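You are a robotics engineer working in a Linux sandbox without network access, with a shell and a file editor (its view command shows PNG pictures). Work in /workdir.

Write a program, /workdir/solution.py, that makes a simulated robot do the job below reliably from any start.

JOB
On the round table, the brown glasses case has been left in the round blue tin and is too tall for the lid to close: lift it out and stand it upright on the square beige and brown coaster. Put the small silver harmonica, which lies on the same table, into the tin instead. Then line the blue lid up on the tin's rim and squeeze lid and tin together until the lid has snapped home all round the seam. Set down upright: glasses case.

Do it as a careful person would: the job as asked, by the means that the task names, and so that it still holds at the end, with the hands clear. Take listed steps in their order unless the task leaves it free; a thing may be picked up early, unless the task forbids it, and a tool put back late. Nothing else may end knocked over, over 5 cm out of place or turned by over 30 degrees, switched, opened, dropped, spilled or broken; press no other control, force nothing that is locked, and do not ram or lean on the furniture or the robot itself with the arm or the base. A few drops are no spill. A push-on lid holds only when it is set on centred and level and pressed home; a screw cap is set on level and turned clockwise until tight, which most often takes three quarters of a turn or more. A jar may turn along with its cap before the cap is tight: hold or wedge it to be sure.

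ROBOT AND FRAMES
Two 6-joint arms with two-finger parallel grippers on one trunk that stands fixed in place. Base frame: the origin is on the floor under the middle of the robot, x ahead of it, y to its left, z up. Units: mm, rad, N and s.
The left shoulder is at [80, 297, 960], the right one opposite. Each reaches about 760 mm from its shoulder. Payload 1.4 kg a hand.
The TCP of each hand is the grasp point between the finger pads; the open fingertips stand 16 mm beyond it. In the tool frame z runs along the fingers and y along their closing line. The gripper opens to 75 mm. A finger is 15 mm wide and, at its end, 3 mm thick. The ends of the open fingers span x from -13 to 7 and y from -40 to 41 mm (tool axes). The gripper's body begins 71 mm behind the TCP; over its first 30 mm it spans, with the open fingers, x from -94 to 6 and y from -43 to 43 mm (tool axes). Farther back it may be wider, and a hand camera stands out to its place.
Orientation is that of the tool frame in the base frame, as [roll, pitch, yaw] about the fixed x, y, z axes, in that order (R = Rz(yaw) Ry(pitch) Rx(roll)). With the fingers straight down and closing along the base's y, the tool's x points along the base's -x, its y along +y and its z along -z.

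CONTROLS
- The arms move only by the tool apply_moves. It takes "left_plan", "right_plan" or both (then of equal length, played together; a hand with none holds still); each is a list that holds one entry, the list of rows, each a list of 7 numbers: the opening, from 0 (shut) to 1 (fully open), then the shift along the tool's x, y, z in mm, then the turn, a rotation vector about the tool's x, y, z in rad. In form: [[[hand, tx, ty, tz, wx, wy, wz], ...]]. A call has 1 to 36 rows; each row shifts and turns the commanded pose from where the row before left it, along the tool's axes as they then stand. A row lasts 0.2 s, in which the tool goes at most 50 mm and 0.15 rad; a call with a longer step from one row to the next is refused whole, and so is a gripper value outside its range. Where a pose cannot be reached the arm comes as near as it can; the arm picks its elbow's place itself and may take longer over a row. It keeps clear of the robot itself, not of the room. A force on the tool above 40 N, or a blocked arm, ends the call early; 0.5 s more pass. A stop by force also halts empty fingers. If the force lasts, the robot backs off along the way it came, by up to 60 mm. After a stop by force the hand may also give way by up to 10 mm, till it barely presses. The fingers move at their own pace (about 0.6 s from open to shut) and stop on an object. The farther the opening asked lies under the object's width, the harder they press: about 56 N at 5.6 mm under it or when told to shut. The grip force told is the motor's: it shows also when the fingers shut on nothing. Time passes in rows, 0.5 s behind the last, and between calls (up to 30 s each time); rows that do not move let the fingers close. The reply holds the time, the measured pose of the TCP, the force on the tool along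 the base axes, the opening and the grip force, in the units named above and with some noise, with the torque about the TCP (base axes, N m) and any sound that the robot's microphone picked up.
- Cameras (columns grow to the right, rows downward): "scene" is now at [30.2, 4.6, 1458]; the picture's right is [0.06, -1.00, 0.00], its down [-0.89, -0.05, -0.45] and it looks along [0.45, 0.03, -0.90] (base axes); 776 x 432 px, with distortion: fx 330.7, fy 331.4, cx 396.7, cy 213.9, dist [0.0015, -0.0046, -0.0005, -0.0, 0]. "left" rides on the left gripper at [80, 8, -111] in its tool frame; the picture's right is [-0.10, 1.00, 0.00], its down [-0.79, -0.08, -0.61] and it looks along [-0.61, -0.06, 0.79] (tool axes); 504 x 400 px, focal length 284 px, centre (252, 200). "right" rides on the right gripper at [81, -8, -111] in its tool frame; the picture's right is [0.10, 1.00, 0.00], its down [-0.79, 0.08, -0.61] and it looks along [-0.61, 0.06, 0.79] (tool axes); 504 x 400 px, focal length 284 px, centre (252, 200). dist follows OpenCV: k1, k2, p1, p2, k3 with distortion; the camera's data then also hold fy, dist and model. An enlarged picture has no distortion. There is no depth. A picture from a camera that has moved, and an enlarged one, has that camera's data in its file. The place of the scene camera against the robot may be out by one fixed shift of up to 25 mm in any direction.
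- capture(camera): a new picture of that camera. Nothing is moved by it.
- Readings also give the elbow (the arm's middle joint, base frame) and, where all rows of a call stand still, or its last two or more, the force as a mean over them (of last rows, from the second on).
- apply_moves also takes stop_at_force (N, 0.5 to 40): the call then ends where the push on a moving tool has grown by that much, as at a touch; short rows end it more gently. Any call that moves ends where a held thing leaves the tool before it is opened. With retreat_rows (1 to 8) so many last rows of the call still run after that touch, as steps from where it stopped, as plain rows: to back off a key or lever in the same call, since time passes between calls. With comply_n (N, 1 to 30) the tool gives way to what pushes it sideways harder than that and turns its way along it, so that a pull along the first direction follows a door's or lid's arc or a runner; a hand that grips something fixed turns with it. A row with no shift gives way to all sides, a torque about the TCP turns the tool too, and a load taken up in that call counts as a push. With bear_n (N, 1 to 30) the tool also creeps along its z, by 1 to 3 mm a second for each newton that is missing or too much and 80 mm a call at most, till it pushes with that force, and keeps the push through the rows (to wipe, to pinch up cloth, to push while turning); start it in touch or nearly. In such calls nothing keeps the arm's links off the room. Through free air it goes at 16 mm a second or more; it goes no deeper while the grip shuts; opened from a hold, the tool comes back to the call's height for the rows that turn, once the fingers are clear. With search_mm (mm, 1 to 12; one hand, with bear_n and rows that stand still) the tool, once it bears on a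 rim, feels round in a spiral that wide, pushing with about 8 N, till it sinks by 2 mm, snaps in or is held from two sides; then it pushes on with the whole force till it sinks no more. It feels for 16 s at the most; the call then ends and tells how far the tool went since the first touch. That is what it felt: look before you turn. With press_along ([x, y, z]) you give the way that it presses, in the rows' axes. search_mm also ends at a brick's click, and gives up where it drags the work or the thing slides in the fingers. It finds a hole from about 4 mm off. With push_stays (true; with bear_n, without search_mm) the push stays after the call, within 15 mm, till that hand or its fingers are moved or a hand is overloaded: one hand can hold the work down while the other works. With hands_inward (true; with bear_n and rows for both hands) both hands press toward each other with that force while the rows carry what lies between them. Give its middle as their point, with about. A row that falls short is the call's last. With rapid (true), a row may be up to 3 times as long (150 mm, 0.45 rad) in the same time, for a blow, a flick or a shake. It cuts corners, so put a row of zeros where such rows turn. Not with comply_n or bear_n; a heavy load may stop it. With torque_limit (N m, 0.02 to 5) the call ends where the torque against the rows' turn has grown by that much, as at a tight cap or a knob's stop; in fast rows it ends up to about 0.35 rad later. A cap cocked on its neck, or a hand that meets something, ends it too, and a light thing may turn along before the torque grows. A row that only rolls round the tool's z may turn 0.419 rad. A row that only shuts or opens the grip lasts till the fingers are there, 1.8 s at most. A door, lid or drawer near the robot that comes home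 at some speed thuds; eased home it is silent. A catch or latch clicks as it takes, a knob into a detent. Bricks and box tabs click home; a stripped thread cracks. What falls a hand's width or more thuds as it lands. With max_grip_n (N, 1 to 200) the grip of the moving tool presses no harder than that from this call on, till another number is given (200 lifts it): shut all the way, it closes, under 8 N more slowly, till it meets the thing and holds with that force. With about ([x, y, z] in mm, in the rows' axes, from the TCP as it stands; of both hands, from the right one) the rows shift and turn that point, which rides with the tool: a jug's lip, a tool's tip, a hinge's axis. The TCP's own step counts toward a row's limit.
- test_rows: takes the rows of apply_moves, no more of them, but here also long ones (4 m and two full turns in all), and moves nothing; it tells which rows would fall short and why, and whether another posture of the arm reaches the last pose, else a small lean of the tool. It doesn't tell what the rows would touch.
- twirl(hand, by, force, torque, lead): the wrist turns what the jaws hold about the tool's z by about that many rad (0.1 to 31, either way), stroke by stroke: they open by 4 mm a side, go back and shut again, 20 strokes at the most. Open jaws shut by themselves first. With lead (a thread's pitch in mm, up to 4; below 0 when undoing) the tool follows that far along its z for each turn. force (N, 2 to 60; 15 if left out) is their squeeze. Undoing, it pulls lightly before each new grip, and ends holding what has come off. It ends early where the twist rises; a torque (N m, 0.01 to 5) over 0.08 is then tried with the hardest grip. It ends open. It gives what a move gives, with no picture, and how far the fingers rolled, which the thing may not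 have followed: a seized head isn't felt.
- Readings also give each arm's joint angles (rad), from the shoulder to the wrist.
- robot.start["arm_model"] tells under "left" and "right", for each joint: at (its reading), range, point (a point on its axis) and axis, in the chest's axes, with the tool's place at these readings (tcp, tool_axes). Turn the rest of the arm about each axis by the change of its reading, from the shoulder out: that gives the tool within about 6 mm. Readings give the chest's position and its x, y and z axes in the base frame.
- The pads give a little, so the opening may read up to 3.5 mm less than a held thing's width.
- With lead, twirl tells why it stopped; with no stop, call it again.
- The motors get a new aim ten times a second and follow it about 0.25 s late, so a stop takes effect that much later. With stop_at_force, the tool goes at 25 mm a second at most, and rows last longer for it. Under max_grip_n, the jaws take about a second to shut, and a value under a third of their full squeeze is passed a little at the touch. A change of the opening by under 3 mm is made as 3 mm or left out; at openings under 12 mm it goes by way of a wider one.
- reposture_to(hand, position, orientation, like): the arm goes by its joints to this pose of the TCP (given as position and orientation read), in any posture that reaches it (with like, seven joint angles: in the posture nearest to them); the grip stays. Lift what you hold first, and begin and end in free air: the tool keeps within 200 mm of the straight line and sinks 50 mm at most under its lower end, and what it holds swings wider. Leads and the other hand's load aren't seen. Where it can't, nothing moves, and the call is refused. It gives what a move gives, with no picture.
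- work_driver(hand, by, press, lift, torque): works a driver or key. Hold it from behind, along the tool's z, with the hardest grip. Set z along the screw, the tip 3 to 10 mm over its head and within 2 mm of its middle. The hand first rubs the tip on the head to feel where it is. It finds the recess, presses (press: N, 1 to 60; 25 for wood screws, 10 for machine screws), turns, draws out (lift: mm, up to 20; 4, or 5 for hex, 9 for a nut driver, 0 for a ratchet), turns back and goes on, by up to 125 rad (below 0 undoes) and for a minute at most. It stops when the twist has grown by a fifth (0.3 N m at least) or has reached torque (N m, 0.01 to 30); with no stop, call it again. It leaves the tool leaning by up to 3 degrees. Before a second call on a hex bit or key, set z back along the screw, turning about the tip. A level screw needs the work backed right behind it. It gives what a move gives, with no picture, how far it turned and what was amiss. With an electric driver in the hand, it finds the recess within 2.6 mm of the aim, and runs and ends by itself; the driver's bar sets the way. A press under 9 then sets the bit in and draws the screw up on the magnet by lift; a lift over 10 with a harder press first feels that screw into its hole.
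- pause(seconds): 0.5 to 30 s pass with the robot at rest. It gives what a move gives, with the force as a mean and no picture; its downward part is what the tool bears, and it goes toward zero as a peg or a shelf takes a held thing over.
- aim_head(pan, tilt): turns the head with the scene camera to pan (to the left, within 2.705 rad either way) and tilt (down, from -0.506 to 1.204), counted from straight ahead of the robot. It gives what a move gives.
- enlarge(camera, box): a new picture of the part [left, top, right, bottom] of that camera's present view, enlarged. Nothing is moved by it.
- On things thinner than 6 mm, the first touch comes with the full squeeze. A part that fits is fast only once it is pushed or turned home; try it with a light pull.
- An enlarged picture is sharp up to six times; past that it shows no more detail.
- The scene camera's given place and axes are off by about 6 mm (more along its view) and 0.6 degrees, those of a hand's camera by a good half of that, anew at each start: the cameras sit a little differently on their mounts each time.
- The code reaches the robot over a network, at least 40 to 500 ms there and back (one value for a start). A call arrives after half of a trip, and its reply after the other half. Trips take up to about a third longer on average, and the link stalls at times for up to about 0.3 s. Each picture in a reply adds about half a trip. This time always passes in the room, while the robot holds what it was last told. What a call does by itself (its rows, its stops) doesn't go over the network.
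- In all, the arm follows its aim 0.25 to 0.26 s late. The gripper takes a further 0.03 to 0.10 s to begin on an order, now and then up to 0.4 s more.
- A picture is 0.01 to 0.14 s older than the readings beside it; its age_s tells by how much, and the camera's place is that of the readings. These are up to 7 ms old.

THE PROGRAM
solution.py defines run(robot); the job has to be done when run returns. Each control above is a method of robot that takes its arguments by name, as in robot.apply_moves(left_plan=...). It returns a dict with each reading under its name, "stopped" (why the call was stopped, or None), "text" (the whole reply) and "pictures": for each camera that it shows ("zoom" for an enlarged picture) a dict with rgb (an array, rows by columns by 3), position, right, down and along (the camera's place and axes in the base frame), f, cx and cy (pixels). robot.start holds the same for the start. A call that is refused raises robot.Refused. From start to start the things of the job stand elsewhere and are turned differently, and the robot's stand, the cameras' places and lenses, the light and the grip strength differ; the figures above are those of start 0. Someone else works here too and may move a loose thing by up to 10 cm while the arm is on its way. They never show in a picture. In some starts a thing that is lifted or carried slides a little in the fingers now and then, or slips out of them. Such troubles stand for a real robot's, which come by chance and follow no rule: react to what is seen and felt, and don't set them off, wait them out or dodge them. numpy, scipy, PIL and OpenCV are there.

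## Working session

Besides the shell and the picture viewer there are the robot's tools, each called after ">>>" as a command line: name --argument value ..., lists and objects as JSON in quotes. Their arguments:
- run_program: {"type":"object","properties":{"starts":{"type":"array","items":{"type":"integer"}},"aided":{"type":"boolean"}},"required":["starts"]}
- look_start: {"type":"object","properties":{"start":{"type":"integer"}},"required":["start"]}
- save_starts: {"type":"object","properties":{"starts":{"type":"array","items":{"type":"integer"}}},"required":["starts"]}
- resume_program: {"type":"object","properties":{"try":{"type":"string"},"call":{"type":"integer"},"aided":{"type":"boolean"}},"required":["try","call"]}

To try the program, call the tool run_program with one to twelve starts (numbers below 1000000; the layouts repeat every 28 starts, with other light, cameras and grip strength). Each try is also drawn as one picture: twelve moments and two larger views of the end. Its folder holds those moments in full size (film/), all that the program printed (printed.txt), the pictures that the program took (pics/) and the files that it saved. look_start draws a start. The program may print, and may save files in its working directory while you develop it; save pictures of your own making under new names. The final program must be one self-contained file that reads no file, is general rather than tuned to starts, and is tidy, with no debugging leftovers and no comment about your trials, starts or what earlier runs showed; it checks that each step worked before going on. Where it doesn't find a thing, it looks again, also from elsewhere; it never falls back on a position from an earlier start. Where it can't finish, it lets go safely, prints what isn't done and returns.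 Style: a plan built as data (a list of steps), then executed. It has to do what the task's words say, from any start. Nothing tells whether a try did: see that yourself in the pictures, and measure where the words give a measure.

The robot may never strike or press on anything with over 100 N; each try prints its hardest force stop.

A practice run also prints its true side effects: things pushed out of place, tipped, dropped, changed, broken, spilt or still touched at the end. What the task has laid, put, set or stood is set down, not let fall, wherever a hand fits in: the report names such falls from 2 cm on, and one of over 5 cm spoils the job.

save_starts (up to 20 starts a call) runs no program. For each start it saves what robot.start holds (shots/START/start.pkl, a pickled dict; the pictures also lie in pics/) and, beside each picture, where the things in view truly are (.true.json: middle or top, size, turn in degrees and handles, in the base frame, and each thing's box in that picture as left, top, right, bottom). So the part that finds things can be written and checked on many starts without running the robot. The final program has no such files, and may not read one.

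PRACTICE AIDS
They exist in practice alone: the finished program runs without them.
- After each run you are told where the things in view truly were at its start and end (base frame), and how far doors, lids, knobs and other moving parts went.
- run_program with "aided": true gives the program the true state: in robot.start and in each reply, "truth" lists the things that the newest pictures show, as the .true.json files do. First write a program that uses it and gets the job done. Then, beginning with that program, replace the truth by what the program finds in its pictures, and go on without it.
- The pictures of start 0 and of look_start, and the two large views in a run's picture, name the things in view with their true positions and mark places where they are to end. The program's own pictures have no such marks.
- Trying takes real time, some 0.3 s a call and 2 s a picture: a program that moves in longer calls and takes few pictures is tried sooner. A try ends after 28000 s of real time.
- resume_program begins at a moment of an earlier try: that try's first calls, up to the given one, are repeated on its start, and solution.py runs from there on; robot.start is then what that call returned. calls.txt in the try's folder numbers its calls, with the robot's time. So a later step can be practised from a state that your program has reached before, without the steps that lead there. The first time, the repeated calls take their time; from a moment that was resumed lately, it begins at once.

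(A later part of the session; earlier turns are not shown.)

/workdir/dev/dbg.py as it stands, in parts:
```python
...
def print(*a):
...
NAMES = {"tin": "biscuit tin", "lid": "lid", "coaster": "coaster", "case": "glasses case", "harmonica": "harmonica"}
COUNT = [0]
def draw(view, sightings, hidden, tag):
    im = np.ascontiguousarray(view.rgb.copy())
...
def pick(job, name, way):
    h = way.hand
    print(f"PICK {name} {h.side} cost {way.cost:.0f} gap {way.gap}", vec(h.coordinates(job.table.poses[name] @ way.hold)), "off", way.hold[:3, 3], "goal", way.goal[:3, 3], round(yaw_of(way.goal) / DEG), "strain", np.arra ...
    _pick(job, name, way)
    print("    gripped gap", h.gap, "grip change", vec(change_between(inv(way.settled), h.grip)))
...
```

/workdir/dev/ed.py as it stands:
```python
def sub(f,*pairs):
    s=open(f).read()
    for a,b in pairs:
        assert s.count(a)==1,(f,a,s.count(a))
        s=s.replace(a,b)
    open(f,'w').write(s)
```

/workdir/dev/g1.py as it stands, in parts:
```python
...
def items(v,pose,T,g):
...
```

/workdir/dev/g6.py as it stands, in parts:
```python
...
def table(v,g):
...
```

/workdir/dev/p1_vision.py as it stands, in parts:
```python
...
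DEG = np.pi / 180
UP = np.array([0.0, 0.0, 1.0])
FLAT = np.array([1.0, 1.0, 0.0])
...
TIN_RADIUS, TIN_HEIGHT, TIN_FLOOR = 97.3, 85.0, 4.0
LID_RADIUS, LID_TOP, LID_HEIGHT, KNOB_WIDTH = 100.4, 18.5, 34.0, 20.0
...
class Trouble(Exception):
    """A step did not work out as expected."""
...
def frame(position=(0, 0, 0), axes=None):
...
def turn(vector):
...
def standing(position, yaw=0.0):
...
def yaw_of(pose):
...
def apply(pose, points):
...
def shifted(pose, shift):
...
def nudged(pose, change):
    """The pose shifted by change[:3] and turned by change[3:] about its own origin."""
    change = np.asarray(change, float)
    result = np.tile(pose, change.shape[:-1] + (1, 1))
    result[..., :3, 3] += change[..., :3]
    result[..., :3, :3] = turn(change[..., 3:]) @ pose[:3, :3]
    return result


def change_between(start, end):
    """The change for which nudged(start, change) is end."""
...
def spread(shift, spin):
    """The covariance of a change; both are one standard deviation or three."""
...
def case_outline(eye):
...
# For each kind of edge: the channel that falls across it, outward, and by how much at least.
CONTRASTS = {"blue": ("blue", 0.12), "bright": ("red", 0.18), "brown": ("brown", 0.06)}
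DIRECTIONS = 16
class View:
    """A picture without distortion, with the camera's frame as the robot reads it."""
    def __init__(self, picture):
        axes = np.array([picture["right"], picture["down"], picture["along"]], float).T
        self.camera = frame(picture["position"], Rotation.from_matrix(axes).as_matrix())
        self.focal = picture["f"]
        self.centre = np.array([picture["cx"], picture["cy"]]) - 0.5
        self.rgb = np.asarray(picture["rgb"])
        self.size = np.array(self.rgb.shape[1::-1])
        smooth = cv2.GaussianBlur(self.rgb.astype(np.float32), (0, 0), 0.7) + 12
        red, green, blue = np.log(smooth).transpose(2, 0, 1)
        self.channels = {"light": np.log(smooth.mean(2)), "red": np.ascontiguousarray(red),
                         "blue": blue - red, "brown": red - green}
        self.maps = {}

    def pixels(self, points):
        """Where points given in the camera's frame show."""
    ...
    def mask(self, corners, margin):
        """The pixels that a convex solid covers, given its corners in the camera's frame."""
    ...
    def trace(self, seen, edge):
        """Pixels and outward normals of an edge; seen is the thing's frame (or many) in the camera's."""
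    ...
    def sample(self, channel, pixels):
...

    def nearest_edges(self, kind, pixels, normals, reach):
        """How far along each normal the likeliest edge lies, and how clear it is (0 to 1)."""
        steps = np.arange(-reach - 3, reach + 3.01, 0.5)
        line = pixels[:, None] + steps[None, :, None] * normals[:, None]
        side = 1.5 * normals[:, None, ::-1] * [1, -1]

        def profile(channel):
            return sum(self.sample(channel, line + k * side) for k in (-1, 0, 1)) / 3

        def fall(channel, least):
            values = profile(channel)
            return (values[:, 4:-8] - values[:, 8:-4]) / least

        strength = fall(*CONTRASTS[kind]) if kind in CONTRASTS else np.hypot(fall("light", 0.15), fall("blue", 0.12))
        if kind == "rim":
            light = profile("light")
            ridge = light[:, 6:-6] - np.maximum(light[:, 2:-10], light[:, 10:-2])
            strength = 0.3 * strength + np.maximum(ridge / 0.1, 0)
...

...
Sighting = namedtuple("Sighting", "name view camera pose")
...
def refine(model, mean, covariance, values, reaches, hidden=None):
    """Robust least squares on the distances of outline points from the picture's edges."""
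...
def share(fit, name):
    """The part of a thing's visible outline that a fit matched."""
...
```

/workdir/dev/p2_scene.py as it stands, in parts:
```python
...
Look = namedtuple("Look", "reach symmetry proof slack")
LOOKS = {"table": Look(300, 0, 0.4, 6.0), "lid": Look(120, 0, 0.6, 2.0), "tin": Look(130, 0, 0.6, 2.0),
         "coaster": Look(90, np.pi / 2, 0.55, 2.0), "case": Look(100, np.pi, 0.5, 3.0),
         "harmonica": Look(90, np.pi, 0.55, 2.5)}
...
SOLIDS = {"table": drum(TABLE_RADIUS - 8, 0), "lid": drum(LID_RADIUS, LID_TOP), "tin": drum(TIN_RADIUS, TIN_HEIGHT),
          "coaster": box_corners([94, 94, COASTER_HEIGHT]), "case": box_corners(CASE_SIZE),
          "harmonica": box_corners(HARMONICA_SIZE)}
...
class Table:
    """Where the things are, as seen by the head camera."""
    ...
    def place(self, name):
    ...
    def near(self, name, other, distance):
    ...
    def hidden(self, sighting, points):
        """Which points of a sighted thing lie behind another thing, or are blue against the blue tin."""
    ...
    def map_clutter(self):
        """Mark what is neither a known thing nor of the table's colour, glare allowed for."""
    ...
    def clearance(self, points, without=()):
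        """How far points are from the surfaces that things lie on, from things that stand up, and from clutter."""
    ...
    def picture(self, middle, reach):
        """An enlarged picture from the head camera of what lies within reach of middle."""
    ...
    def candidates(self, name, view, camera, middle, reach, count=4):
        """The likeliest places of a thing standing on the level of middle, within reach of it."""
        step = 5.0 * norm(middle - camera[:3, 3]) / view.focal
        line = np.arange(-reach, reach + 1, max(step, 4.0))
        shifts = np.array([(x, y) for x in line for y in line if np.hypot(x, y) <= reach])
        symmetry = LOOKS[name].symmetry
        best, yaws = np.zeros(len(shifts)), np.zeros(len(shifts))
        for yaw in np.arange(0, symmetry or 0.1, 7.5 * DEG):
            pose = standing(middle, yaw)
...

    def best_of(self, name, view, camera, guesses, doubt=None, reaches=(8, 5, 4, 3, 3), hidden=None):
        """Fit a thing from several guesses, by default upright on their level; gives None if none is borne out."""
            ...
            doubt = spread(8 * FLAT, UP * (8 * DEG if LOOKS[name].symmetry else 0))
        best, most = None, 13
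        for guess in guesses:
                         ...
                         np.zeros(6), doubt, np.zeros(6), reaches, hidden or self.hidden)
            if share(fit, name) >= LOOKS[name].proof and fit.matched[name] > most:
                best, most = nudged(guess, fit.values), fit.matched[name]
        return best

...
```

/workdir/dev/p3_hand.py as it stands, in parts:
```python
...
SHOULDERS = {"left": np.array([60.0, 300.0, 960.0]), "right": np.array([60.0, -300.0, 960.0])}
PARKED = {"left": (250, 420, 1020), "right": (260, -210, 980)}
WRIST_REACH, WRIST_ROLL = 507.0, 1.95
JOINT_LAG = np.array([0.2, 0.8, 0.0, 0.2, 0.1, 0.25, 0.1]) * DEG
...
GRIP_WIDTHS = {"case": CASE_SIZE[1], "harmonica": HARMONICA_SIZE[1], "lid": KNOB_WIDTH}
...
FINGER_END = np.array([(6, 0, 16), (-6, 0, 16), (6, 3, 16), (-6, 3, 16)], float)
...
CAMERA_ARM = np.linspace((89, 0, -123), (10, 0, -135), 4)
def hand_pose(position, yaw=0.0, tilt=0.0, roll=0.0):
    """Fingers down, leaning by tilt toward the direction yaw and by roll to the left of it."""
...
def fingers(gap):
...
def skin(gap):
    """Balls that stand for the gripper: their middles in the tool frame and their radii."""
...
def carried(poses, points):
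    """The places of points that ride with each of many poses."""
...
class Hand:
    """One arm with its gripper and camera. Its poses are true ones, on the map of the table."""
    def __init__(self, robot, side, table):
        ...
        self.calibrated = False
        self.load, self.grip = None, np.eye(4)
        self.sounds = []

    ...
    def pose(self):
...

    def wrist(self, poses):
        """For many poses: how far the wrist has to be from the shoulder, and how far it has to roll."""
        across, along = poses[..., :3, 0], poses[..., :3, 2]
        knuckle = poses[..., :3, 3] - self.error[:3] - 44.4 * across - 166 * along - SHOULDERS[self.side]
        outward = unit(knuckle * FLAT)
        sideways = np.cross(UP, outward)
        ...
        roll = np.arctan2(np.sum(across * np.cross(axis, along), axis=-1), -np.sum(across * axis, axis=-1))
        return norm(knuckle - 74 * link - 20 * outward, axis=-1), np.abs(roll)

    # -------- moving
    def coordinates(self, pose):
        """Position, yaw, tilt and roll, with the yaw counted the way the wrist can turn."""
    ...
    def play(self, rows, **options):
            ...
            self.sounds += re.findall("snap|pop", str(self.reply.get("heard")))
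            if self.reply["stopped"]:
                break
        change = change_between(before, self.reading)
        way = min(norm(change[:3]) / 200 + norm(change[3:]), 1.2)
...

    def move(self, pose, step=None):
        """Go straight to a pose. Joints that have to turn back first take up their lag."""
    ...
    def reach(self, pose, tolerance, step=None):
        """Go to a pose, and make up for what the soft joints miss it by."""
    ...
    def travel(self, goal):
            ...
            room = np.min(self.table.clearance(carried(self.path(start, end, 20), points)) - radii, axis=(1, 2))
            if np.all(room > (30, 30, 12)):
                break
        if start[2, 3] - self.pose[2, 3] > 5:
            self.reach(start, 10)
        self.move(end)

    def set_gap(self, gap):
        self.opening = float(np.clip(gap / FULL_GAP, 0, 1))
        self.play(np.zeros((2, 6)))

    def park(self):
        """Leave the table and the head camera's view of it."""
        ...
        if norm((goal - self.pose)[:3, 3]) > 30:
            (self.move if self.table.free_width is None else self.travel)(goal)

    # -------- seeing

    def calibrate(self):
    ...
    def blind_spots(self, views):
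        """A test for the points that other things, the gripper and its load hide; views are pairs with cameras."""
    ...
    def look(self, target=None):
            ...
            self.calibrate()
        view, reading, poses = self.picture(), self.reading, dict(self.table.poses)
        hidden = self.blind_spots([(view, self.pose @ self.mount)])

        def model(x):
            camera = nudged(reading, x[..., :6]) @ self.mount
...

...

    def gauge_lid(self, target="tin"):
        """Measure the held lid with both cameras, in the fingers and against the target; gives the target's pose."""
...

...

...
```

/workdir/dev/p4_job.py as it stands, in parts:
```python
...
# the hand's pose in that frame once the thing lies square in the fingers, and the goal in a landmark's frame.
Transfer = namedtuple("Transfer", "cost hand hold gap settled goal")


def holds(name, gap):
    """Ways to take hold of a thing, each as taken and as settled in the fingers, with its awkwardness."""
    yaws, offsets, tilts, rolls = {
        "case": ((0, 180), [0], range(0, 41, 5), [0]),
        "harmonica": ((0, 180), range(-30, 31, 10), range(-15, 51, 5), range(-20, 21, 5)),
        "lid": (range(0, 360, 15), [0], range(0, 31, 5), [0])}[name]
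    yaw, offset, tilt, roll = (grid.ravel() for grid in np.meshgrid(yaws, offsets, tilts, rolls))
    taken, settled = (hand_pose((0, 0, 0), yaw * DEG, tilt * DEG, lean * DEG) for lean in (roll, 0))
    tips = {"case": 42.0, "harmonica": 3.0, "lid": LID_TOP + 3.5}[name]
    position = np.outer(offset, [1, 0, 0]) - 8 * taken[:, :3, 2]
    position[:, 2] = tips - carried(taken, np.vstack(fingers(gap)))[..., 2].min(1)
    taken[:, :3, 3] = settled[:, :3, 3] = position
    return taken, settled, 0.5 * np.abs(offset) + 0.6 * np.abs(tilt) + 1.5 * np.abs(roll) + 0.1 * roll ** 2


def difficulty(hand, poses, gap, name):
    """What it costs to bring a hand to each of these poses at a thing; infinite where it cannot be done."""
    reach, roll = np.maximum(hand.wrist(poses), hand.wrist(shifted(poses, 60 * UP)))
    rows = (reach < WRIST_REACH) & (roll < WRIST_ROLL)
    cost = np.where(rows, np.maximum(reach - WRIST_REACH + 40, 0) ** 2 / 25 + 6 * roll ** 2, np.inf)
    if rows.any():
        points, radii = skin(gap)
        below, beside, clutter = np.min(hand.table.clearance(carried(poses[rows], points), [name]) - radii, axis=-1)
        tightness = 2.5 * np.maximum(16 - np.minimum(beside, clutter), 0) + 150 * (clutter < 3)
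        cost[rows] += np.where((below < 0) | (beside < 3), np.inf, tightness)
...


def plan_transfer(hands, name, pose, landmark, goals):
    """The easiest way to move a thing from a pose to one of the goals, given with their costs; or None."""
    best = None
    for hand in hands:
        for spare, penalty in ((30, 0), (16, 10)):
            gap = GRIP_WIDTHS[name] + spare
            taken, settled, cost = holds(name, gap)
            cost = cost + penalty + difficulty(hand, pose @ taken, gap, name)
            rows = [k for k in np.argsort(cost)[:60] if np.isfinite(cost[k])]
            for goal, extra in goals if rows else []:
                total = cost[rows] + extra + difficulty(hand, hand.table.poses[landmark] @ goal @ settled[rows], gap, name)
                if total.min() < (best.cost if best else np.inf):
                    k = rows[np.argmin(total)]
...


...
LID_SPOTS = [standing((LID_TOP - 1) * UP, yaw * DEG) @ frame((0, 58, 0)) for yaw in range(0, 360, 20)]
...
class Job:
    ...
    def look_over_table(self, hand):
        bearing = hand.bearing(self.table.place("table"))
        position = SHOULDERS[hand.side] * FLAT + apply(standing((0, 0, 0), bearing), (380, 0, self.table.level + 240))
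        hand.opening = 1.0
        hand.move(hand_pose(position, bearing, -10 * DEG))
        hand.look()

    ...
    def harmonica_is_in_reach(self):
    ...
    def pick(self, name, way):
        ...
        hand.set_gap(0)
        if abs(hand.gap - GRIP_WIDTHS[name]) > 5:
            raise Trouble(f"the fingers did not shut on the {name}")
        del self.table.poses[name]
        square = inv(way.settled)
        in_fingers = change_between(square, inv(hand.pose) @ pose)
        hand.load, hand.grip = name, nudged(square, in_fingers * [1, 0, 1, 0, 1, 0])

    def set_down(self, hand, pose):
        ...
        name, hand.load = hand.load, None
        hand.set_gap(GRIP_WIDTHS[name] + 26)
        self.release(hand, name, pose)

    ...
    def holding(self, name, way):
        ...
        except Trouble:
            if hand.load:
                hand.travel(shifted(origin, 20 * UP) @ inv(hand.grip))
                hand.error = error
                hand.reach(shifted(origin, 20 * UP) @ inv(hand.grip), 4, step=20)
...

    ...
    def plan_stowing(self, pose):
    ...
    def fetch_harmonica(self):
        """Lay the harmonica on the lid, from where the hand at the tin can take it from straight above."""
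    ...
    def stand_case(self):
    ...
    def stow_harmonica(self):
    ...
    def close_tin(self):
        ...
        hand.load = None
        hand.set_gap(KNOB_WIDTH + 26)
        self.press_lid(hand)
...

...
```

```bash
cd /workdir/dev; cat > dat.py <<'E'
import glob,pickle,os,sys
os.environ["OMP_NUM_THREADS"]=os.environ["OPENBLAS_NUM_THREADS"]="1"
exec("".join(l for f in ("p1_vision.py","p2_scene.py","p3_hand.py","p4_job.py") for l in open("/workdir/dev/"+f) if not l.rstrip().endswith("# DEV")))
np.set_printoptions(precision=2, suppress=True, linewidth=200)
NAMES = {"tin": "biscuit tin", "lid": "lid", "coaster": "coaster", "case": "glasses case", "harmonica": "harmonica"}
def files(pat="*"): return sorted(glob.glob(f"/workdir/dev/data/{pat}.pkl"))
def table_of(s,poses=None):
    t=Table.__new__(Table); t.poses=dict(s["poses"]); t.camera=s["camera"]; t.lens=s["lens"]; t.overview=View(s["pics"][0]); t.free_width=None; t.map_clutter()
    if poses: t.poses=dict(poses)
    return t
class One:
    def __init__(s,pic,side): s.r={"pictures":{side:pic}}
    def capture(s,**k): return s.r
def hand_of(r,recs):
    h=Hand.__new__(Hand); h.__dict__.update(r["hand"]); h.table=table_of(recs[r["survey"]],r["poses"]); h.robot=One(r["pic"],h.side); return h
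def true_place(r,name,t):
    T=r["truth"]; u=T["biscuit tin"]["centre"]; m=T[NAMES[name]]
    return t.place("tin")+np.r_[m["centre"][0]-u[0],m["centre"][1]-u[1],m["foot_top_z"][0]-660]
E
cat > u1.py <<'E'
from dat import *
for f in files():
    recs=pickle.load(open(f,"rb")); seen=set()
    for r in recs:
        if r["kind"]!="survey" or "case" not in r["poses"] or "tin" not in r["poses"]: continue
        t=table_of(r); v=t.overview; p=t.poses["case"]
        ok=norm(true_place(r,"case",t)-p[:3,3])<12
        key=(ok,t.near("case","coaster",60))
        if key in seen: continue
        seen.add(key)
        masks={n:v.mask(apply(inv(t.camera)@q,SOLIDS[n]),4) for n,q in t.poses.items()}
        top=masks.pop("table")&~np.any(list(masks.values()),axis=0)
        pts=case_outline(apply(inv(p),t.camera[:3,3]))[0].points; c=pts.mean(0)
        pts=apply(p,np.vstack([c+k*(pts-c) for k in (0.4,0.75)]))
        pts=pts[~t.hidden(Sighting("case",v,t.camera,p),pts)]
        px=v.pixels(apply(inv(t.camera),pts))[None]
        print(f[-12:-4],key,*[f"{ch} {np.percentile(v.sample(ch,px)-np.median(v.channels[ch][top]),[15,50,85])}" for ch in ("light","brown")])
E
python3 u1.py
```

```text
3_start2 (np.True_, np.False_) light [-0.6  -0.32 -0.02] brown [0.03 0.08 0.11]
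3_start2 (np.False_, np.True_) light [0.11 0.63 0.76] brown [0.01 0.03 0.06]
3_start3 (np.True_, np.False_) light [-0.61 -0.4  -0.01] brown [0.01 0.05 0.09]
3_start3 (np.True_, np.True_) light [-0.69 -0.33  0.01] brown [0.03 0.12 0.16]
3_start4 (np.True_, np.False_) light [-0.56 -0.39 -0.01] brown [0.01 0.06 0.1 ]
3_start4 (np.True_, np.True_) light [-0.66 -0.3   0.03] brown [0.03 0.13 0.16]
3_start5 (np.True_, np.False_) light [-0.58 -0.4   0.02] brown [0.03 0.07 0.12]
3_start5 (np.True_, np.True_) light [-0.55 -0.25  0.09] brown [0.06 0.13 0.17]
3_start6 (np.True_, np.False_) light [-0.51 -0.25  0.  ] brown [0.04 0.08 0.11]
3_start6 (np.True_, np.True_) light [-0.57 -0.27  0.02] brown [0.04 0.13 0.16]
3_start7 (np.True_, np.False_) light [-0.52 -0.27  0.01] brown [0.02 0.06 0.09]
3_start7 (np.True_, np.True_) light [-0.6  -0.27  0.03] brown [0.04 0.11 0.15]
_start10 (np.True_, np.False_) light [-0.57 -0.33  0.04] brown [0.01 0.06 0.1 ]
_start10 (np.True_, np.True_) light [-0.63 -0.29  0.08] brown [0.03 0.1  0.16]
_start11 (np.True_, np.False_) light [-0.57 -0.36 -0.05] brown [0.   0.07 0.11]
_start11 (np.True_, np.True_) light [-0.73 -0.42 -0.02] brown [0.05 0.11 0.16]
_start12 (np.True_, np.False_) light [-0.44 -0.33  0.09] brown [0.02 0.05 0.1 ]
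_start12 (np.True_, np.True_) light [-0.64 -0.3   0.09] brown [0.05 0.13 0.17]
_start13 (np.True_, np.False_) light [-0.61 -0.41  0.07] brown [0.   0.04 0.09]
_start13 (np.True_, np.True_) light [-0.67 -0.27  0.15] brown [0.03 0.11 0.16]
_start14 (np.True_, np.False_) light [-0.6  -0.35 -0.01] brown [-0.02  0.05  0.11]
_start14 (np.True_, np.True_) light [-0.77 -0.5  -0.04] brown [0.06 0.09 0.13]
_start15 (np.True_, np.False_) light [-0.48 -0.25  0.03] brown [0.03 0.07 0.1 ]
_start15 (np.True_, np.True_) light [-0.6  -0.32 -0.  ] brown [0.05 0.12 0.17]
4_start8 (np.True_, np.False_) light [-0.6  -0.35  0.01] brown [0.05 0.08 0.1 ]
4_start8 (np.True_, np.True_) light [-0.61 -0.27  0.09] brown [0.04 0.12 0.17]
4_start9 (np.True_, np.False_) light [-0.43 -0.21  0.04] brown [0.03 0.06 0.09]
4_start9 (np.True_, np.True_) light [-0.54 -0.26  0.03] brown [0.04 0.12 0.16]
```

```bash
cd /workdir/dev; cat > u2.py <<'E'
from dat import *
variants=[(0,0.06),(0.1,0.06),(0.2,0.08),(0.3,0.1),(0.5,0.12)]
res={v:dict(pick=[],load=[],head=[],false=[],off=[]) for v in variants}
def fit(view,camera,guess,hidden,doubt=spread(3,2*DEG)):
    f=refine(lambda x:[Sighting("case",view,camera,nudged(guess,x))],np.zeros(6),doubt,np.zeros(6),(8,5,4,3,3),hidden)
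    return share(f,"case") if f.visible.get("case",0)>13 else np.nan
for f in files():
    recs=pickle.load(open(f,"rb"))
    for r in recs:
        if "start2" in f and r["call"]>93: break
        jobs=[]
        if r["kind"]=="look":
            h=hand_of(r,recs); h.error=r.get("error",h.error); view=View(r["pic"]); cam=h.pose@h.mount; hid=h.blind_spots([(view,cam)])
            if h.load=="case": jobs=[("load",h.pose@h.grip),("off",shifted(h.pose@h.grip,-35*UP))]
            elif r["target"]=="case" and norm(true_place(r,"case",h.table)-h.table.place("case"))<12: jobs=[("pick",h.table.poses["case"]),("off",h.table.poses["case"]@frame((0,35,0)))]
        elif "case" in r["poses"] and "tin" in r["poses"]:
            t=table_of(r); view,cam,hid=t.overview,t.camera,t.hidden
            jobs=[("head",t.poses["case"])]
            if not t.near("case","coaster",60): jobs+=[("false",shifted(t.poses["coaster"]@standing((0,0,0),90*DEG),(-35,-7,5)))]
        for v in variants if jobs else []:
            if v==variants[0]: b=view.channels["brown"].copy()
            view.channels["brown"]=b-np.float32(v[0])*view.channels["light"]; CONTRASTS["brown"]=("brown",v[1])
            for k,p in jobs: res[v][k].append(fit(view,cam,p,hid))
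for v in variants:
    print(v,*[f"{k} {np.nanpercentile(x,[0,10,50] if k in('pick','load','head') else [50,90,100])}" for k,x in res[v].items()])
E
time python3 u2.py
```

```text
(0, 0.06) pick [0.49 0.54 0.84] load [0.42 0.46 0.66] head [0.73 0.79 0.88] false [0.66 0.71 0.73] off [0.12 0.34 0.44]
(0.1, 0.06) pick [0.77 0.81 0.95] load [0.59 0.77 0.88] head [0.81 0.85 0.98] false [0.71 0.77 0.79] off [0.14 0.36 0.53]
(0.2, 0.08) pick [0.75 0.79 0.94] load [0.72 0.8  0.9 ] head [0.62 0.84 0.93] false [0.69 0.75 0.77] off [0.15 0.33 0.44]
(0.3, 0.1) pick [0.75 0.79 0.91] load [0.72 0.8  0.9 ] head [0.6  0.76 0.89] false [0.67 0.74 0.77] off [0.12 0.32 0.41]
(0.5, 0.12) pick [0.75 0.8  0.91] load [0.75 0.82 0.91] head [0.65 0.71 0.83] false [0.67 0.77 0.79] off [0.14 0.33 0.42]
real	0m13.696s
user	0m13.493s
sys	0m0.184s
```

```bash
cd /workdir/dev; python3 - <<'E'
from ed import sub
sub("p1_vision.py",
('"brown": ("brown", 0.06)}','"brown": ("brown", 0.08)}'),
('''        self.channels = {"light": np.log(smooth.mean(2)), "red": np.ascontiguousarray(red),
                         "blue": blue - red, "brown": red - green}
''','''        light = np.log(smooth.mean(2))
        self.channels = {"light": light, "red": np.ascontiguousarray(red), "blue": blue - red,
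                         "brown": red - green - 0.2 * light}
'''),
('''    def nearest_edges(''','''    def fill(self, seen, edge):
        """How much more of its colour there is well within a closed edge than round it."""
        pixels = self.trace(seen, edge)[0]
        rings = pixels.mean(0) + np.multiply.outer([0.3, 0.6, 1.15, 1.3], pixels - pixels.mean(0))
        values = self.sample(CONTRASTS[edge.kind][0], rings)
        return np.median(values[:2]) - np.median(values[2:])

    def nearest_edges('''))
E
cat > u3.py <<'E'
from dat import *
res=dict(pick=[],load=[],head=[],false=[],off=[])
def fit(view,camera,guess,hidden,doubt=spread(3,2*DEG)):
    f=refine(lambda x:[Sighting("case",view,camera,nudged(guess,x))],np.zeros(6),doubt,np.zeros(6),(8,5,4,3,3),hidden)
    seen=inv(camera)@nudged(guess,f.values)
    return view.fill(seen,case_outline(inv(seen)[:3,3])[0])
for f in files():
    recs=pickle.load(open(f,"rb"))
    for r in recs:
        if "start2" in f and r["call"]>93: break
        jobs=[]
        if r["kind"]=="look":
            h=hand_of(r,recs); h.error=r.get("error",h.error); view=View(r["pic"]); cam=h.pose@h.mount; hid=h.blind_spots([(view,cam)])
            if h.load=="case": jobs=[("load",h.pose@h.grip),("off",shifted(h.pose@h.grip,-35*UP))]
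            elif r["target"]=="case" and norm(true_place(r,"case",h.table)-h.table.place("case"))<12: jobs=[("pick",h.table.poses["case"]),("off",h.table.poses["case"]@frame((0,35,0)))]
        elif "case" in r["poses"] and "tin" in r["poses"]:
            t=table_of(r); view,cam,hid=t.overview,t.camera,t.hidden
            jobs=[("head",t.poses["case"])]
            if not t.near("case","coaster",60): jobs+=[("false",shifted(t.poses["coaster"]@standing((0,0,0),90*DEG),(-35,-7,5)))]
        for k,p in jobs: res[k].append(fit(view,cam,p,hid))
print(*[f"{k} {np.nanpercentile(x,[0,10,50,90,100])}" for k,x in res.items()],sep="\n")
E
python3 u3.py
```

```text
pick [0.24 0.27 0.3  0.35 0.39]
load [0.16 0.19 0.24 0.29 0.32]
head [0.01 0.08 0.11 0.31 0.34]
false [-0.27 -0.23 -0.2  -0.17 -0.12]
off [-0.11 -0.06  0.08  0.19  0.22]
```

```bash
cd /workdir/dev; cat > u4.py <<'E'
from dat import *
np.set_printoptions(precision=0)
for f in files():
    recs=pickle.load(open(f,"rb")); out=[]; last=None
    for r in recs:
        if r["kind"]!="look" or r["hand"]["load"] not in ("case","harmonica"): last=None; continue
        if last: continue
        last=1
        h=hand_of(r,recs); h.error=r.get("error",h.error); view=View(r["pic"]); cam=h.pose@h.mount; hid=h.blind_spots([(view,cam)])
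        name=h.load; best=None
        for s in (0,12,24,36):
            g=shifted(h.grip,-s*h.pose[2,:3]*[1,0,1]); P=h.pose
            ft=refine(lambda x:[Sighting(name,view,cam,P@nudged(g,x))],np.zeros(6),spread((4,1,4),np.array((1,5,1))*DEG),np.zeros(6),(12,8,5,4,3,3),hid)
            if best is None or ft.matched.get(name,0)>best[0].matched.get(name,0)+2: best=(ft,nudged(g,ft.values))
        ch=change_between(h.grip,best[1]); T=r["truth"][NAMES[name]]
        size={"case":45,"harmonica":10}[name]
        tru=h.table.place("tin")+np.array(T["centre"])-[*r["truth"]["biscuit tin"]["centre"][:2],660]
        e0=apply(h.pose@h.grip,[0,0,size])-tru; e1=apply(h.pose@best[1],[0,0,size])-tru
        out.append(f"{name[:3]} {best[0].matched.get(name,0)}/{best[0].visible.get(name,0)} d{ch[[0,2]]}{ch[4]/DEG:.0f} e{e0}>{e1}")
    print(f[-11:-4],*out,sep=" | ")
E
python3 u4.py
```

```text
_start2 | har 13/14 d[-1. -1.]0 e[-2. -2.  3.]>[-2. -2.  4.] | cas 28/35 d[ 2. 38.]-0 e[ 83. -61.  40.]>[ 82. -57.   3.]
_start3 | har 13/16 d[-2. -0.]-1 e[-2. -0. -1.]>[-1. -0.  0.] | cas 30/32 d[ 0. -2.]-0 e[ 0.  0. -3.]>[-1.  1. -1.] | har 15/16 d[ 0. -1.]-1 e[ 1. -0. -2.]>[ 0. -0. -1.]
_start4 | har 14/15 d[ 0. -1.]-0 e[ 0.  1. -0.]>[-0.  1.  0.] | cas 28/32 d[ 1. -2.]-3 e[ 2.  0. -1.]>[-2.  1. -0.] | har 18/18 d[-3. -1.]-0 e[-1. -0. -2.]>[ 1.  0. -0.]
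_start5 | har 23/36 d[30. 21.]0 e[-2. -2.  1.]>[ -2.   1. -36.] | cas 24/30 d[-2. -4.]-1 e[-2. -1.  0.]>[-3. -0.  4.] | har 10/16 d[-1. -2.]-2 e[ 1.  1. -4.]>[ 0.  1. -1.]
_start6 | har 15/32 d[15. 17.]0 e[ 3. -2. -2.]>[  4.  -3. -24.] | cas 26/30 d[ 1. -2.]-2 e[ 5.  1. -3.]>[ 2.  2. -2.] | har 14/14 d[-1. -2.]-0 e[ 0. -0. -2.]>[ 1. -1. -0.]
_start7 | har 16/16 d[-0. -0.]-1 e[ 1. -0. -1.]>[ 1. -0. -1.] | cas 26/31 d[ 1. -2.]-1 e[ 3.  0. -2.]>[ 1.  0. -0.] | har 19/19 d[-1. -2.]-1 e[ 0.  1. -4.]>[ 1.  0. -1.]
start10 | har 11/36 d[19. 18.]2 e[ 4. -1. -2.]>[  4.   0. -28.] | cas 24/31 d[-0. -1.]-0 e[ 1. -1. -4.]>[ 1. -0. -2.] | har 16/20 d[-2. -1.]-2 e[ 1. -0. -3.]>[ 2.  0. -1.]
start11 | har 10/16 d[-3. -2.]-2 e[ 1.  0. -4.]>[ 1. -0. -1.] | har 21/24 d[0. 0.]-1 e[ 0.  1. -1.]>[-1.  1. -2.] | cas 26/29 d[ 1. -1.]1 e[-0. -2. -1.]>[-1. -1.  0.] | har 19/19 d[-2. -2.]-3 e[ 1.  2. -3.]>[ 2.  1. -0.]
start12 | har 21/21 d[-1. -3.]1 e[-5. -5. -1.]>[-6. -5.  2.] | cas 31/32 d[-0. -1.]-0 e[-3. -0.  1.]>[-3. -0.  2.] | har 21/21 d[-2.  6.]-3 e[-4. -0.  0.]>[-1. -1. -5.]
start13 | har 7/15 d[-0. -0.]0 e[6. 1. 0.]>[7. 1. 0.] | cas 26/32 d[-1. -1.]1 e[-5.  1.  1.]>[-4.  1.  3.] | har 16/18 d[-1. -0.]-2 e[ 2. -0. -1.]>[ 2.  0. -1.]
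start14 | har 12/14 d[-1. -2.]-0 e[-6. -2. -0.]>[-5. -1.  1.] | cas 22/29 d[-0. -1.]-0 e[-1. -2. -1.]>[-1. -2. -0.] | har 13/17 d[-1. -0.]0 e[ 1. -0. -0.]>[ 2. -0.  0.]
start15 | har 13/17 d[-1. -2.]-1 e[-0. -1.  0.]>[-1. -1.  2.] | cas 26/32 d[ 2. -2.]-3 e[-3. -0.  0.]>[-8.  1.  1.] | har 18/18 d[-2. -1.]-2 e[ 0. -1. -2.]>[ 2. -0. -1.]
_start8 | har 12/33 d[18. 16.]2 e[3. 1. 1.]>[  3.   0. -24.] | cas 28/31 d[-2. -2.]1 e[-3.  0.  1.]>[-2.  1.  4.] | har 18/19 d[1. 7.]-7 e[3. 1. 1.]>[ 2. -0. -7.]
_start9 | har 13/14 d[-1. -2.]1 e[-1. -1. -0.]>[-1. -1.  2.] | cas 25/30 d[ 2. -2.]-4 e[ 3.  1. -1.]>[-3.  1.  0.] | har 13/16 d[-1. -1.]0 e[ 1.  0. -1.]>[ 2.  0. -0.]
```

```bash
cd /workdir/dev; python3 - <<'E'
from ed import sub
sub("p1_vision.py",
('result[..., :3, :3] = turn(change[..., 3:]) @ pose[:3, :3]','result[..., :3, :3] = turn(change[..., 3:]) @ pose[..., :3, :3]'),
('''    def fill(self, seen, edge):
        """How much more of its colour there is well within a closed edge than round it."""
        pixels = self.trace(seen, edge)[0]
        rings = pixels.mean(0) + np.multiply.outer([0.3, 0.6, 1.15, 1.3], pixels - pixels.mean(0))
        values = self.sample(CONTRASTS[edge.kind][0], rings)
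        return np.median(values[:2]) - np.median(values[2:])
''','''    def is_brown(self, seen):
        """Whether the picture is as brown within the case's outline as round it, or browner."""
        pixels = self.trace(seen, case_outline(inv(seen)[:3, 3])[0])[0]
        rings = pixels.mean(0) + np.multiply.outer([0.3, 0.6, 1.15, 1.3], pixels - pixels.mean(0))
        values = self.sample("brown", rings)
        return np.median(values[:2]) > np.median(values[2:]) - 0.04
'''))
sub("p2_scene.py",
('Look(100, np.pi, 0.5, 3.0)','Look(100, np.pi, 0.58, 3.0)'),
('''            if share(fit, name) >= LOOKS[name].proof and fit.matched[name] > most:
                best, most = nudged(guess, fit.values), fit.matched[name]
''','''            pose, score = nudged(guess, fit.values), fit.matched.get(name, 0) * share(fit, name)
            if share(fit, name) >= LOOKS[name].proof and score > most and (name != "case" or view.is_brown(inv(camera) @ pose)):
                best, most = pose, score
'''),
('best, most = None, 13','best, most = None, 10'))
sub("p3_hand.py",
('WRIST_REACH, WRIST_ROLL = 507.0, 1.95','WRIST_REACH, WRIST_ROLL = 500.0, 1.95\nCHEST_FRONT, INWARD_SWING = 180.0, 64 * DEG'),
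('''    def wrist(self, poses):
        """For many poses: how far the wrist has to be from the shoulder, and how far it has to roll."""
        across, along = poses[..., :3, 0], poses[..., :3, 2]
        knuckle = poses[..., :3, 3] - self.error[:3] - 44.4 * across - 166 * along - SHOULDERS[self.side]
''','''    def leeway(self, poses):
        """For many poses: the reach that the arm has left, its room before the chest and the wrist's roll."""
        poses, shoulder = nudged(poses, -self.error), SHOULDERS[self.side]
        across, along = poses[..., :3, 0], poses[..., :3, 2]
        knuckle = poses[..., :3, 3] - 44.4 * across - 166 * along - shoulder
'''),
('''        return norm(knuckle - 74 * link - 20 * outward, axis=-1), np.abs(roll)
''','''        wrist = knuckle - 74 * link
        swing = -np.sign(shoulder[1]) * np.arctan2(outward[..., 1], outward[..., 0])
        rear = np.minimum(wrist[..., 0] + shoulder[0], carried(poses, CAMERA_ARM[:1])[..., 0, 0])
        room = np.minimum(rear - CHEST_FRONT, 400 * (INWARD_SWING - swing))
        return np.array([WRIST_REACH - norm(wrist - 20 * outward, axis=-1), room, roll])
'''),
('''            if self.reply["stopped"]:
                break
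        change''','''            if self.reply["stopped"] or "out of reach" in self.reply["text"]:
                break
        change'''),
('''                break
            step = 5.0

    def travel(self, goal):
        """Rise as far as needed to pass over everything, and go to the goal or to above it."""
''','''                break
            if norm(self.reply[self.side + "_contact_force"]) > 20:
                raise Trouble(f"the {self.side} hand meets something")
            step = 5.0

    def travel(self, goal):
        """Rise as far as needed to pass over everything, and go to the goal or to above it."""
'''),
('if np.all(room > (30, 30, 12)):','if np.all(room > (35, 35, 12)):'),
('''            self.reach(start, 10)
        self.move(end)
''','''            self.reach(start, 10)
        if self.load == "case" and self.holds_firmly:
            self.check_case()
        self.move(end)
        if "robot's body" in self.reply["text"]:
            self.move(shifted(self.pose, (50, 0, 20)))
            self.move(end)
'''),
('''            (self.move if self.table.free_width is None else self.travel)(goal)
''','''            (self.move if self.table.free_width is None else self.travel)(goal)
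        if norm((goal - self.pose)[:3, 3]) > 70:
            raise Trouble(f"the {self.side} hand does not get clear of the table")
'''),
('self.load, self.grip = None, np.eye(4)','self.load, self.grip, self.holds_firmly = None, np.eye(4), False'),
('''        view, reading, poses = self.picture(), self.reading, dict(self.table.poses)
''','''        view, reading, poses = self.picture(), self.reading, dict(self.table.poses)
        if self.load == "case":
            self.gauge_case(view)
'''),
('''    def gauge_lid(''','''    def gauge_case(self, view):
        """Measure and note how far the held case has slid down in the fingers."""
        camera, held = self.pose @ self.mount, self.pose @ self.grip
        guesses = [shifted(held, -slide * UP) for slide in range(0, 49, 12)]
        found = self.table.best_of("case", view, camera, guesses, spread((2, 2, 5), 2 * DEG), (12, 8, 5, 4, 3, 3),
                                   self.blind_spots([(view, camera)]))
        slide = 0.0 if found is None else held[2, 3] - found[2, 3]
        print("    case slide", found is not None and round(slide, 1))  # DEV
        if slide > 4:
            self.grip = inv(self.pose) @ shifted(held, -slide * UP)
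        return slide

    def check_case(self):
        if self.gauge_case(self.picture()) > 14:
            self.holds_firmly = False
            raise Trouble("the case has slid too far down in the fingers to be carried")

    def gauge_lid('''))
sub("p4_job.py",
('''    yaws, offsets, tilts, rolls = {
        "case": ((0, 180), [0], range(0, 41, 5), [0]),
        "harmonica": ((0, 180), range(-30, 31, 10), range(-15, 51, 5), range(-20, 21, 5)),
        "lid": (range(0, 360, 15), [0], range(0, 31, 5), [0])}[name]
    yaw, offset, tilt, roll = (grid.ravel() for grid in np.meshgrid(yaws, offsets, tilts, rolls))
    taken, settled = (hand_pose((0, 0, 0), yaw * DEG, tilt * DEG, lean * DEG) for lean in (roll, 0))
    tips = {"case": 42.0, "harmonica": 3.0, "lid": LID_TOP + 3.5}[name]
    position = np.outer(offset, [1, 0, 0]) - 8 * taken[:, :3, 2]
    position[:, 2] = tips - carried(taken, np.vstack(fingers(gap)))[..., 2].min(1)
    taken[:, :3, 3] = settled[:, :3, 3] = position
    return taken, settled, 0.5 * np.abs(offset) + 0.6 * np.abs(tilt) + 1.5 * np.abs(roll) + 0.1 * roll ** 2
''','''    tips, *choices = {
        "case": (42.0, (0, 180), [0], range(0, 41, 5), [0]),
        "harmonica": (4.5, (0, 180), range(-30, 31, 10), range(-15, 46, 5), range(-30, 31, 10)),
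        "lid": (LID_TOP + 3.5, range(0, 360, 15), [0], range(0, 31, 5), [0])}[name]
    yaw, offset, tilt, twist = (grid.ravel() for grid in np.meshgrid(*choices))
    taken, settled = (hand_pose((0, 0, 0), heading * DEG, tilt * DEG) for heading in (yaw + twist, yaw))
    for poses in (taken, settled):
        lowest = carried(poses, FINGER_END)[..., 2].min(1)
        poses[:, :3, 3] = np.outer(offset, [1, 0, 0]) - 8 * FLAT * poses[:, :3, 2] + np.outer(tips - lowest, UP)
    spare = gap - GRIP_WIDTHS[name] / np.cos(twist * DEG) - 35 * np.tan(np.abs(twist) * DEG)
    cost = 0.5 * np.abs(offset) + 0.6 * np.abs(tilt) + 0.5 * np.abs(twist) + 0.02 * twist ** 2 + np.maximum(26 - spare, 0)
    return taken, settled, np.where(spare > 15, cost, np.inf)
'''),
('''    reach, roll = np.maximum(hand.wrist(poses), hand.wrist(shifted(poses, 60 * UP)))
    rows = (reach < WRIST_REACH) & (roll < WRIST_ROLL)
    cost = np.where(rows, np.maximum(reach - WRIST_REACH + 40, 0) ** 2 / 25 + 6 * roll ** 2, np.inf)
''','''    reach, room, roll = np.minimum(hand.leeway(poses), hand.leeway(shifted(poses, 60 * UP)))
    rows = (reach > 0) & (room > 8) & (np.abs(roll) < WRIST_ROLL)
    cost = np.where(rows, np.sum(np.maximum(35 - np.array([reach, room]), 0) ** 2, axis=0) / 20 + 6 * roll ** 2, np.inf)
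'''),
('''        for spare, penalty in ((30, 0), (16, 10)):
            gap = GRIP_WIDTHS[name] + spare
            taken, settled, cost = holds(name, gap)
            cost = cost + penalty + difficulty(hand, pose @ taken, gap, name)
''','''        for gap in OPEN_GAPS[name]:
            taken, settled, cost = holds(name, gap)
            rows = np.isfinite(cost)
            cost[rows] += difficulty(hand, pose @ taken[rows], gap, name)
'''),
('''difficulty(hand, hand.table.poses[landmark] @ goal @ settled[rows], gap, name)
''','''difficulty(hand, hand.table.poses[landmark] @ goal @ settled[rows], release, name)
'''),
('''    best = None
    for hand in hands:''','''    best, release = None, GRIP_WIDTHS[name] + RELEASE_GAP
    for hand in hands:'''),
('''Transfer = namedtuple("Transfer", "cost hand hold gap settled goal")
''','''Transfer = namedtuple("Transfer", "cost hand hold gap settled goal")
OPEN_GAPS = {"case": (74, 60), "harmonica": (74, 58, 44), "lid": (50,)}
RELEASE_GAP = 24
'''),
('(380, 0, self.table.level + 240))','(370, 0, self.table.level + 235))'),
('bearing, -10 * DEG))','bearing, -6 * DEG))'),
('''        if abs(hand.gap - GRIP_WIDTHS[name]) > 5:''','''        if abs(hand.gap - GRIP_WIDTHS[name]) > 8:'''),
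('''        square = inv(way.settled)
        in_fingers = change_between(square, inv(hand.pose) @ pose)
        hand.load, hand.grip = name, nudged(square, in_fingers * [1, 0, 1, 0, 1, 0])
''','''        miss = change_between(hand.grip, inv(hand.pose) @ pose)
        hand.load, hand.grip, hand.holds_firmly = name, nudged(inv(way.settled), miss * [1, 0, 1, 0, 1, 0]), True
'''),
('hand.set_gap(GRIP_WIDTHS[name] + 26)','hand.set_gap(GRIP_WIDTHS[name] + RELEASE_GAP)'),
('hand.set_gap(KNOB_WIDTH + 26)','hand.set_gap(KNOB_WIDTH + RELEASE_GAP)'),
('''            if hand.load:
                hand.travel(''','''            if hand.load:
                hand.holds_firmly = False
                hand.travel('''))
sub("p3_hand.py",('''            self.holds_firmly = False
            raise Trouble("the case has''','''            raise Trouble("the case has'''))
sub("dbg.py",('"strain", np.array(h.wrist(job.table.poses[name] @ way.hold)))','"twist", round((yaw_of(way.hold) - yaw_of(way.settled)) / DEG), "leeway", h.leeway(job.table.poses[name] @ way.hold), h.leeway(job.table.poses[LM[name]] @ way.goal @ way.settled) if name != "harmonica" or h.side == "left" and way.goal[2, 3] < 10 else h.leeway(job.table.poses["lid"] @ way.goal @ way.settled))'),
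('COUNT = [0]','COUNT = [0]\nLM = {"case": "coaster", "harmonica": "tin", "lid": "tin"}'))
E
cat > u5.py <<'E'
from dat import *
import time
np.set_printoptions(precision=0)
def show(w,pose,lm):
    if w is None: return "None"
    h=w.hand; c=h.coordinates(pose@w.hold); g=h.table.poses[lm]@w.goal@w.settled
    return f"{h.side[0]} c{w.cost:.0f} g{w.gap} y{c[3]/DEG:.0f} t{c[4]/DEG:.0f} tw{(yaw_of(w.hold)-yaw_of(w.settled))/DEG%360:.0f} o{w.hold[0,3]:.0f} lee{h.leeway(pose@w.hold)[:2]}{h.leeway(g)[:2]}"
for f in files(*sys.argv[1:]):
    recs=pickle.load(open(f,"rb")); t0=time.time()
    job=Job.__new__(Job); job.table=t=table_of(recs[0]); job.hands=[]
    for r in recs[1:3]:
        h=hand_of(r,recs); h.table=t; h.error=r["error"]; job.hands.append(h)
    job.left,job.right=job.hands
    out=[]
    job.transfer=lambda n,w,lm:(out.append(n[:3]+" "+show(w,t.poses[n],lm)),w and t.poses.__setitem__(n,t.poses[lm]@w.goal))
    if not job.harmonica_is_in_reach(): job.fetch_harmonica()
    job.stand_case(); job.stow_harmonica()
    print(f[-11:-4],*out,f"{time.time()-t0:.0f}s",sep=" | ")
E
python3 u5.py
```

```text
_start2 | har r c121 g74 y62 t45 tw350 o-16 lee[ 28. 280.][207.  92.] | cas l c34 g74 y-89 t0 tw0 o0 lee[204. 189.][ 44. 297.] | har l c14 g58 y-80 t10 tw0 o11 lee[209.  77.][218.  73.] | 3s
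_start3 | har r c96 g74 y29 t30 tw0 o-4 lee[ 41. 263.][173.  62.] | cas l c38 g74 y-89 t25 tw0 o3 lee[147. 247.][ 42. 248.] | har l c16 g58 y0 t10 tw0 o-11 lee[56. 89.][147. 130.] | 3s
_start4 | har r c97 g74 y-1 t35 tw0 o-5 lee[ 32. 248.][195.  53.] | cas l c38 g74 y-88 t25 tw0 o3 lee[145. 245.][ 36. 251.] | har l c16 g58 y0 t10 tw0 o-11 lee[49. 94.][143. 133.] | 3s
_start5 | har None | cas l c49 g74 y-89 t30 tw0 o4 lee[ 95. 298.][ 38. 289.] | har None | 3s
_start6 | har r c118 g74 y76 t45 tw350 o-6 lee[ 24. 280.][191. 139.] | cas l c36 g74 y-89 t25 tw0 o3 lee[169. 230.][ 56. 243.] | har l c14 g58 y-80 t10 tw0 o11 lee[139. 114.][164. 121.] | 3s
_start7 | har r c100 g74 y-2 t40 tw0 o-5 lee[ 34. 225.][206.  52.] | cas l c37 g74 y-89 t25 tw0 o3 lee[156. 239.][ 43. 246.] | har l c17 g58 y-0 t10 tw0 o-11 lee[52. 87.][152. 126.] | 4s
start10 | har None | cas l c37 g74 y-90 t25 tw0 o3 lee[166. 233.][ 55. 242.] | har l c44 g74 y-60 t35 tw10 o-5 lee[ 22. 219.][259.  88.] | 3s
start11 | har l c98 g74 y-24 t35 tw0 o5 lee[ 27. 234.][287.  37.] | cas l c34 g74 y90 t-0 tw0 o0 lee[205. 186.][ 51. 302.] | har l c13 g58 y-60 t10 tw0 o11 lee[201.  47.][219.  72.] | 3s
start12 | har r c126 g74 y74 t45 tw340 o-5 lee[ 27. 305.][178. 100.] | cas l c56 g74 y-89 t30 tw0 o4 lee[107. 293.][ 23. 288.] | har l c17 g58 y-0 t15 tw0 o-12 lee[ 39. 126.][130. 166.] | 3s
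start13 | har None | cas l c49 g74 y-89 t30 tw0 o4 lee[106. 292.][ 30. 284.] | har l c93 g74 y-8 t40 tw0 o35 lee[  8. 185.][230. 129.] | 3s
start14 | har r c88 g74 y68 t25 tw0 o-3 lee[ 42. 245.][197.  73.] | cas l c37 g74 y-90 t25 tw0 o3 lee[214. 183.][ 96. 193.] | har l c13 g58 y-80 t10 tw0 o11 lee[168.  64.][207.  86.] | 3s
start15 | har r c112 g74 y75 t45 tw0 o-6 lee[ 29. 336.][210.  53.] | cas l c39 g74 y-89 t25 tw0 o3 lee[160. 239.][ 58. 244.] | har l c15 g58 y-0 t10 tw0 o-11 lee[65. 83.][164. 123.] | 3s
_start8 | har r c108 g74 y29 t45 tw0 o-16 lee[ 29. 279.][189.  85.] | cas l c47 g74 y-88 t30 tw0 o4 lee[118. 281.][ 33. 285.] | har l c17 g58 y0 t10 tw0 o-11 lee[ 32. 131.][118. 170.] | 3s
_start9 | har r c95 g74 y75 t25 tw0 o-3 lee[ 34. 276.][150.  70.] | cas l c41 g74 y-89 t25 tw0 o3 lee[134. 256.][ 32. 254.] | har l c16 g58 y0 t10 tw0 o-11 lee[47. 97.][137. 137.] | 3s
```

```bash
cd /workdir/dev; cat > u6.py <<'E'
from dat import *
np.set_printoptions(precision=0)
for f in files(sys.argv[1]):
    recs=pickle.load(open(f,"rb"))
    job=Job.__new__(Job); job.table=t=table_of(recs[0]); job.hands=[]
    for r in recs[1:3]:
        h=hand_of(r,recs); h.table=t; h.error=r["error"]; job.hands.append(h)
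    job.left,job.right=job.hands
    lid=t.poses["lid"]
    print([w and round(w.cost) for w in (job.plan_stowing(lid@s) for s in LID_SPOTS)])
    h=job.right; taken,settled,cost=holds("harmonica",74); d=difficulty(h,t.poses["harmonica"]@taken,74,"harmonica")
    k=np.argmin(cost+d); print(cost[k],d[k],h.coordinates(t.poses["harmonica"]@taken[k])/[1,1,1,DEG,DEG,DEG])
    P=t.poses["harmonica"]@taken[k]; pts,rad=skin(74); print("pick",np.min(t.clearance(carried(P,pts),["harmonica"])-rad,axis=-1),h.leeway(P))
    pts,rad=skin(52)
    for s in LID_SPOTS[::3]:
        P=lid@s@settled[k]; print(np.min(t.clearance(carried(P,pts),["harmonica"])-rad,axis=-1),h.leeway(P)*[1,1,57])
E
python3 u6.py "*start13"; python3 u6.py "*start5"
```

```text
[None, None, None, None, None, None, None, None, None, None, None, None, None, None, None, None, None, None]
29.0 1.9878915913414406 [617. -46. 698.  -8.  40.  -0.]
pick [ 4. 25. 76.] [ 32. 255.   0.]
[ 4.  3. 34.] [-129.  177. -150.]
[  4. -29. 133.] [-96. 109. 168.]
[  3.  19. 209.] [ 35.  87. 114.]
[  3.  19. 179.] [165.  99.  32.]
[  3.  19. 110.] [114. 234. -26.]
[  3.  19. 100.] [-37. 241. -93.]
[86, 89, None, None, None, None, None, 84, 85, 87, 91, None, None, None, None, None, None, 106]
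61.53887449625594 inf [668. -17. 699.  30. -15.  -0.]
pick [  4. 180.  -4.] [-259.  268.   -0.]
[  3.   1. 126.] [-110.  144.   38.]
[  3.  15. 174.] [-69.  93. -13.]
[  3.  15. 204.] [ 30.  90. -72.]
[  4.  15. 131.] [  91.  156. -142.]
[ 4. 15. 92.] [ 37. 212. 150.]
[ 3. 15. 99.] [-63. 198.  91.]
```

```bash
cd /workdir/dev; python3 - <<'E'
from ed import sub
sub("p3_hand.py",('WRIST_ROLL = 500.0','WRIST_ROLL = 506.0'))
sub("p4_job.py",
('range(-30, 31, 10), range(-15, 46, 5), range(-30, 31, 10))','range(-40, 41, 10), range(-10, 51, 5), range(-30, 31, 10))'),
('''    cost = 0.5 * np.abs(offset) + 0.6 * np.abs(tilt) + 0.5 * np.abs(twist) + 0.02 * twist ** 2 + np.maximum(26 - spare, 0)
''','''    cost = 0.02 * (offset ** 2 + twist ** 2 + 0.6 * tilt ** 2) + 0.3 * np.abs([offset, twist, tilt]).sum(0) + np.maximum(26 - spare, 0)
'''),
('np.sum(np.maximum(35 - np.array([reach, room]), 0) ** 2, axis=0) / 20','np.sum(np.maximum(42 - np.array([reach, room]), 0) ** 2, axis=0) / 18'),
('''        below, beside, clutter = np.min(hand.table.clearance(carried(poses[rows], points), [name]) - radii, axis=-1)
''','''        gone = [name] + ["case"] * hand.table.near("case", "tin", TIN_RADIUS)
        below, beside, clutter = np.min(hand.table.clearance(carried(poses[rows], points), gone) - radii, axis=-1)
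'''))
E
python3 u5.py
```

```text
Traceback (most recent call last):
  File "/workdir/dev/u5.py", line 16, in <module>
    if not job.harmonica_is_in_reach(): job.fetch_harmonica()
           ~~~~~~~~~~~~~~~~~~~~~~~~~^^
  File "<string>", line 1055, in harmonica_is_in_reach
  File "<string>", line 1141, in plan_stowing
  File "<string>", line 986, in plan_transfer
  File "<string>", line 972, in difficulty
TypeError: can't multiply sequence by non-int of type 'numpy.bool'
```

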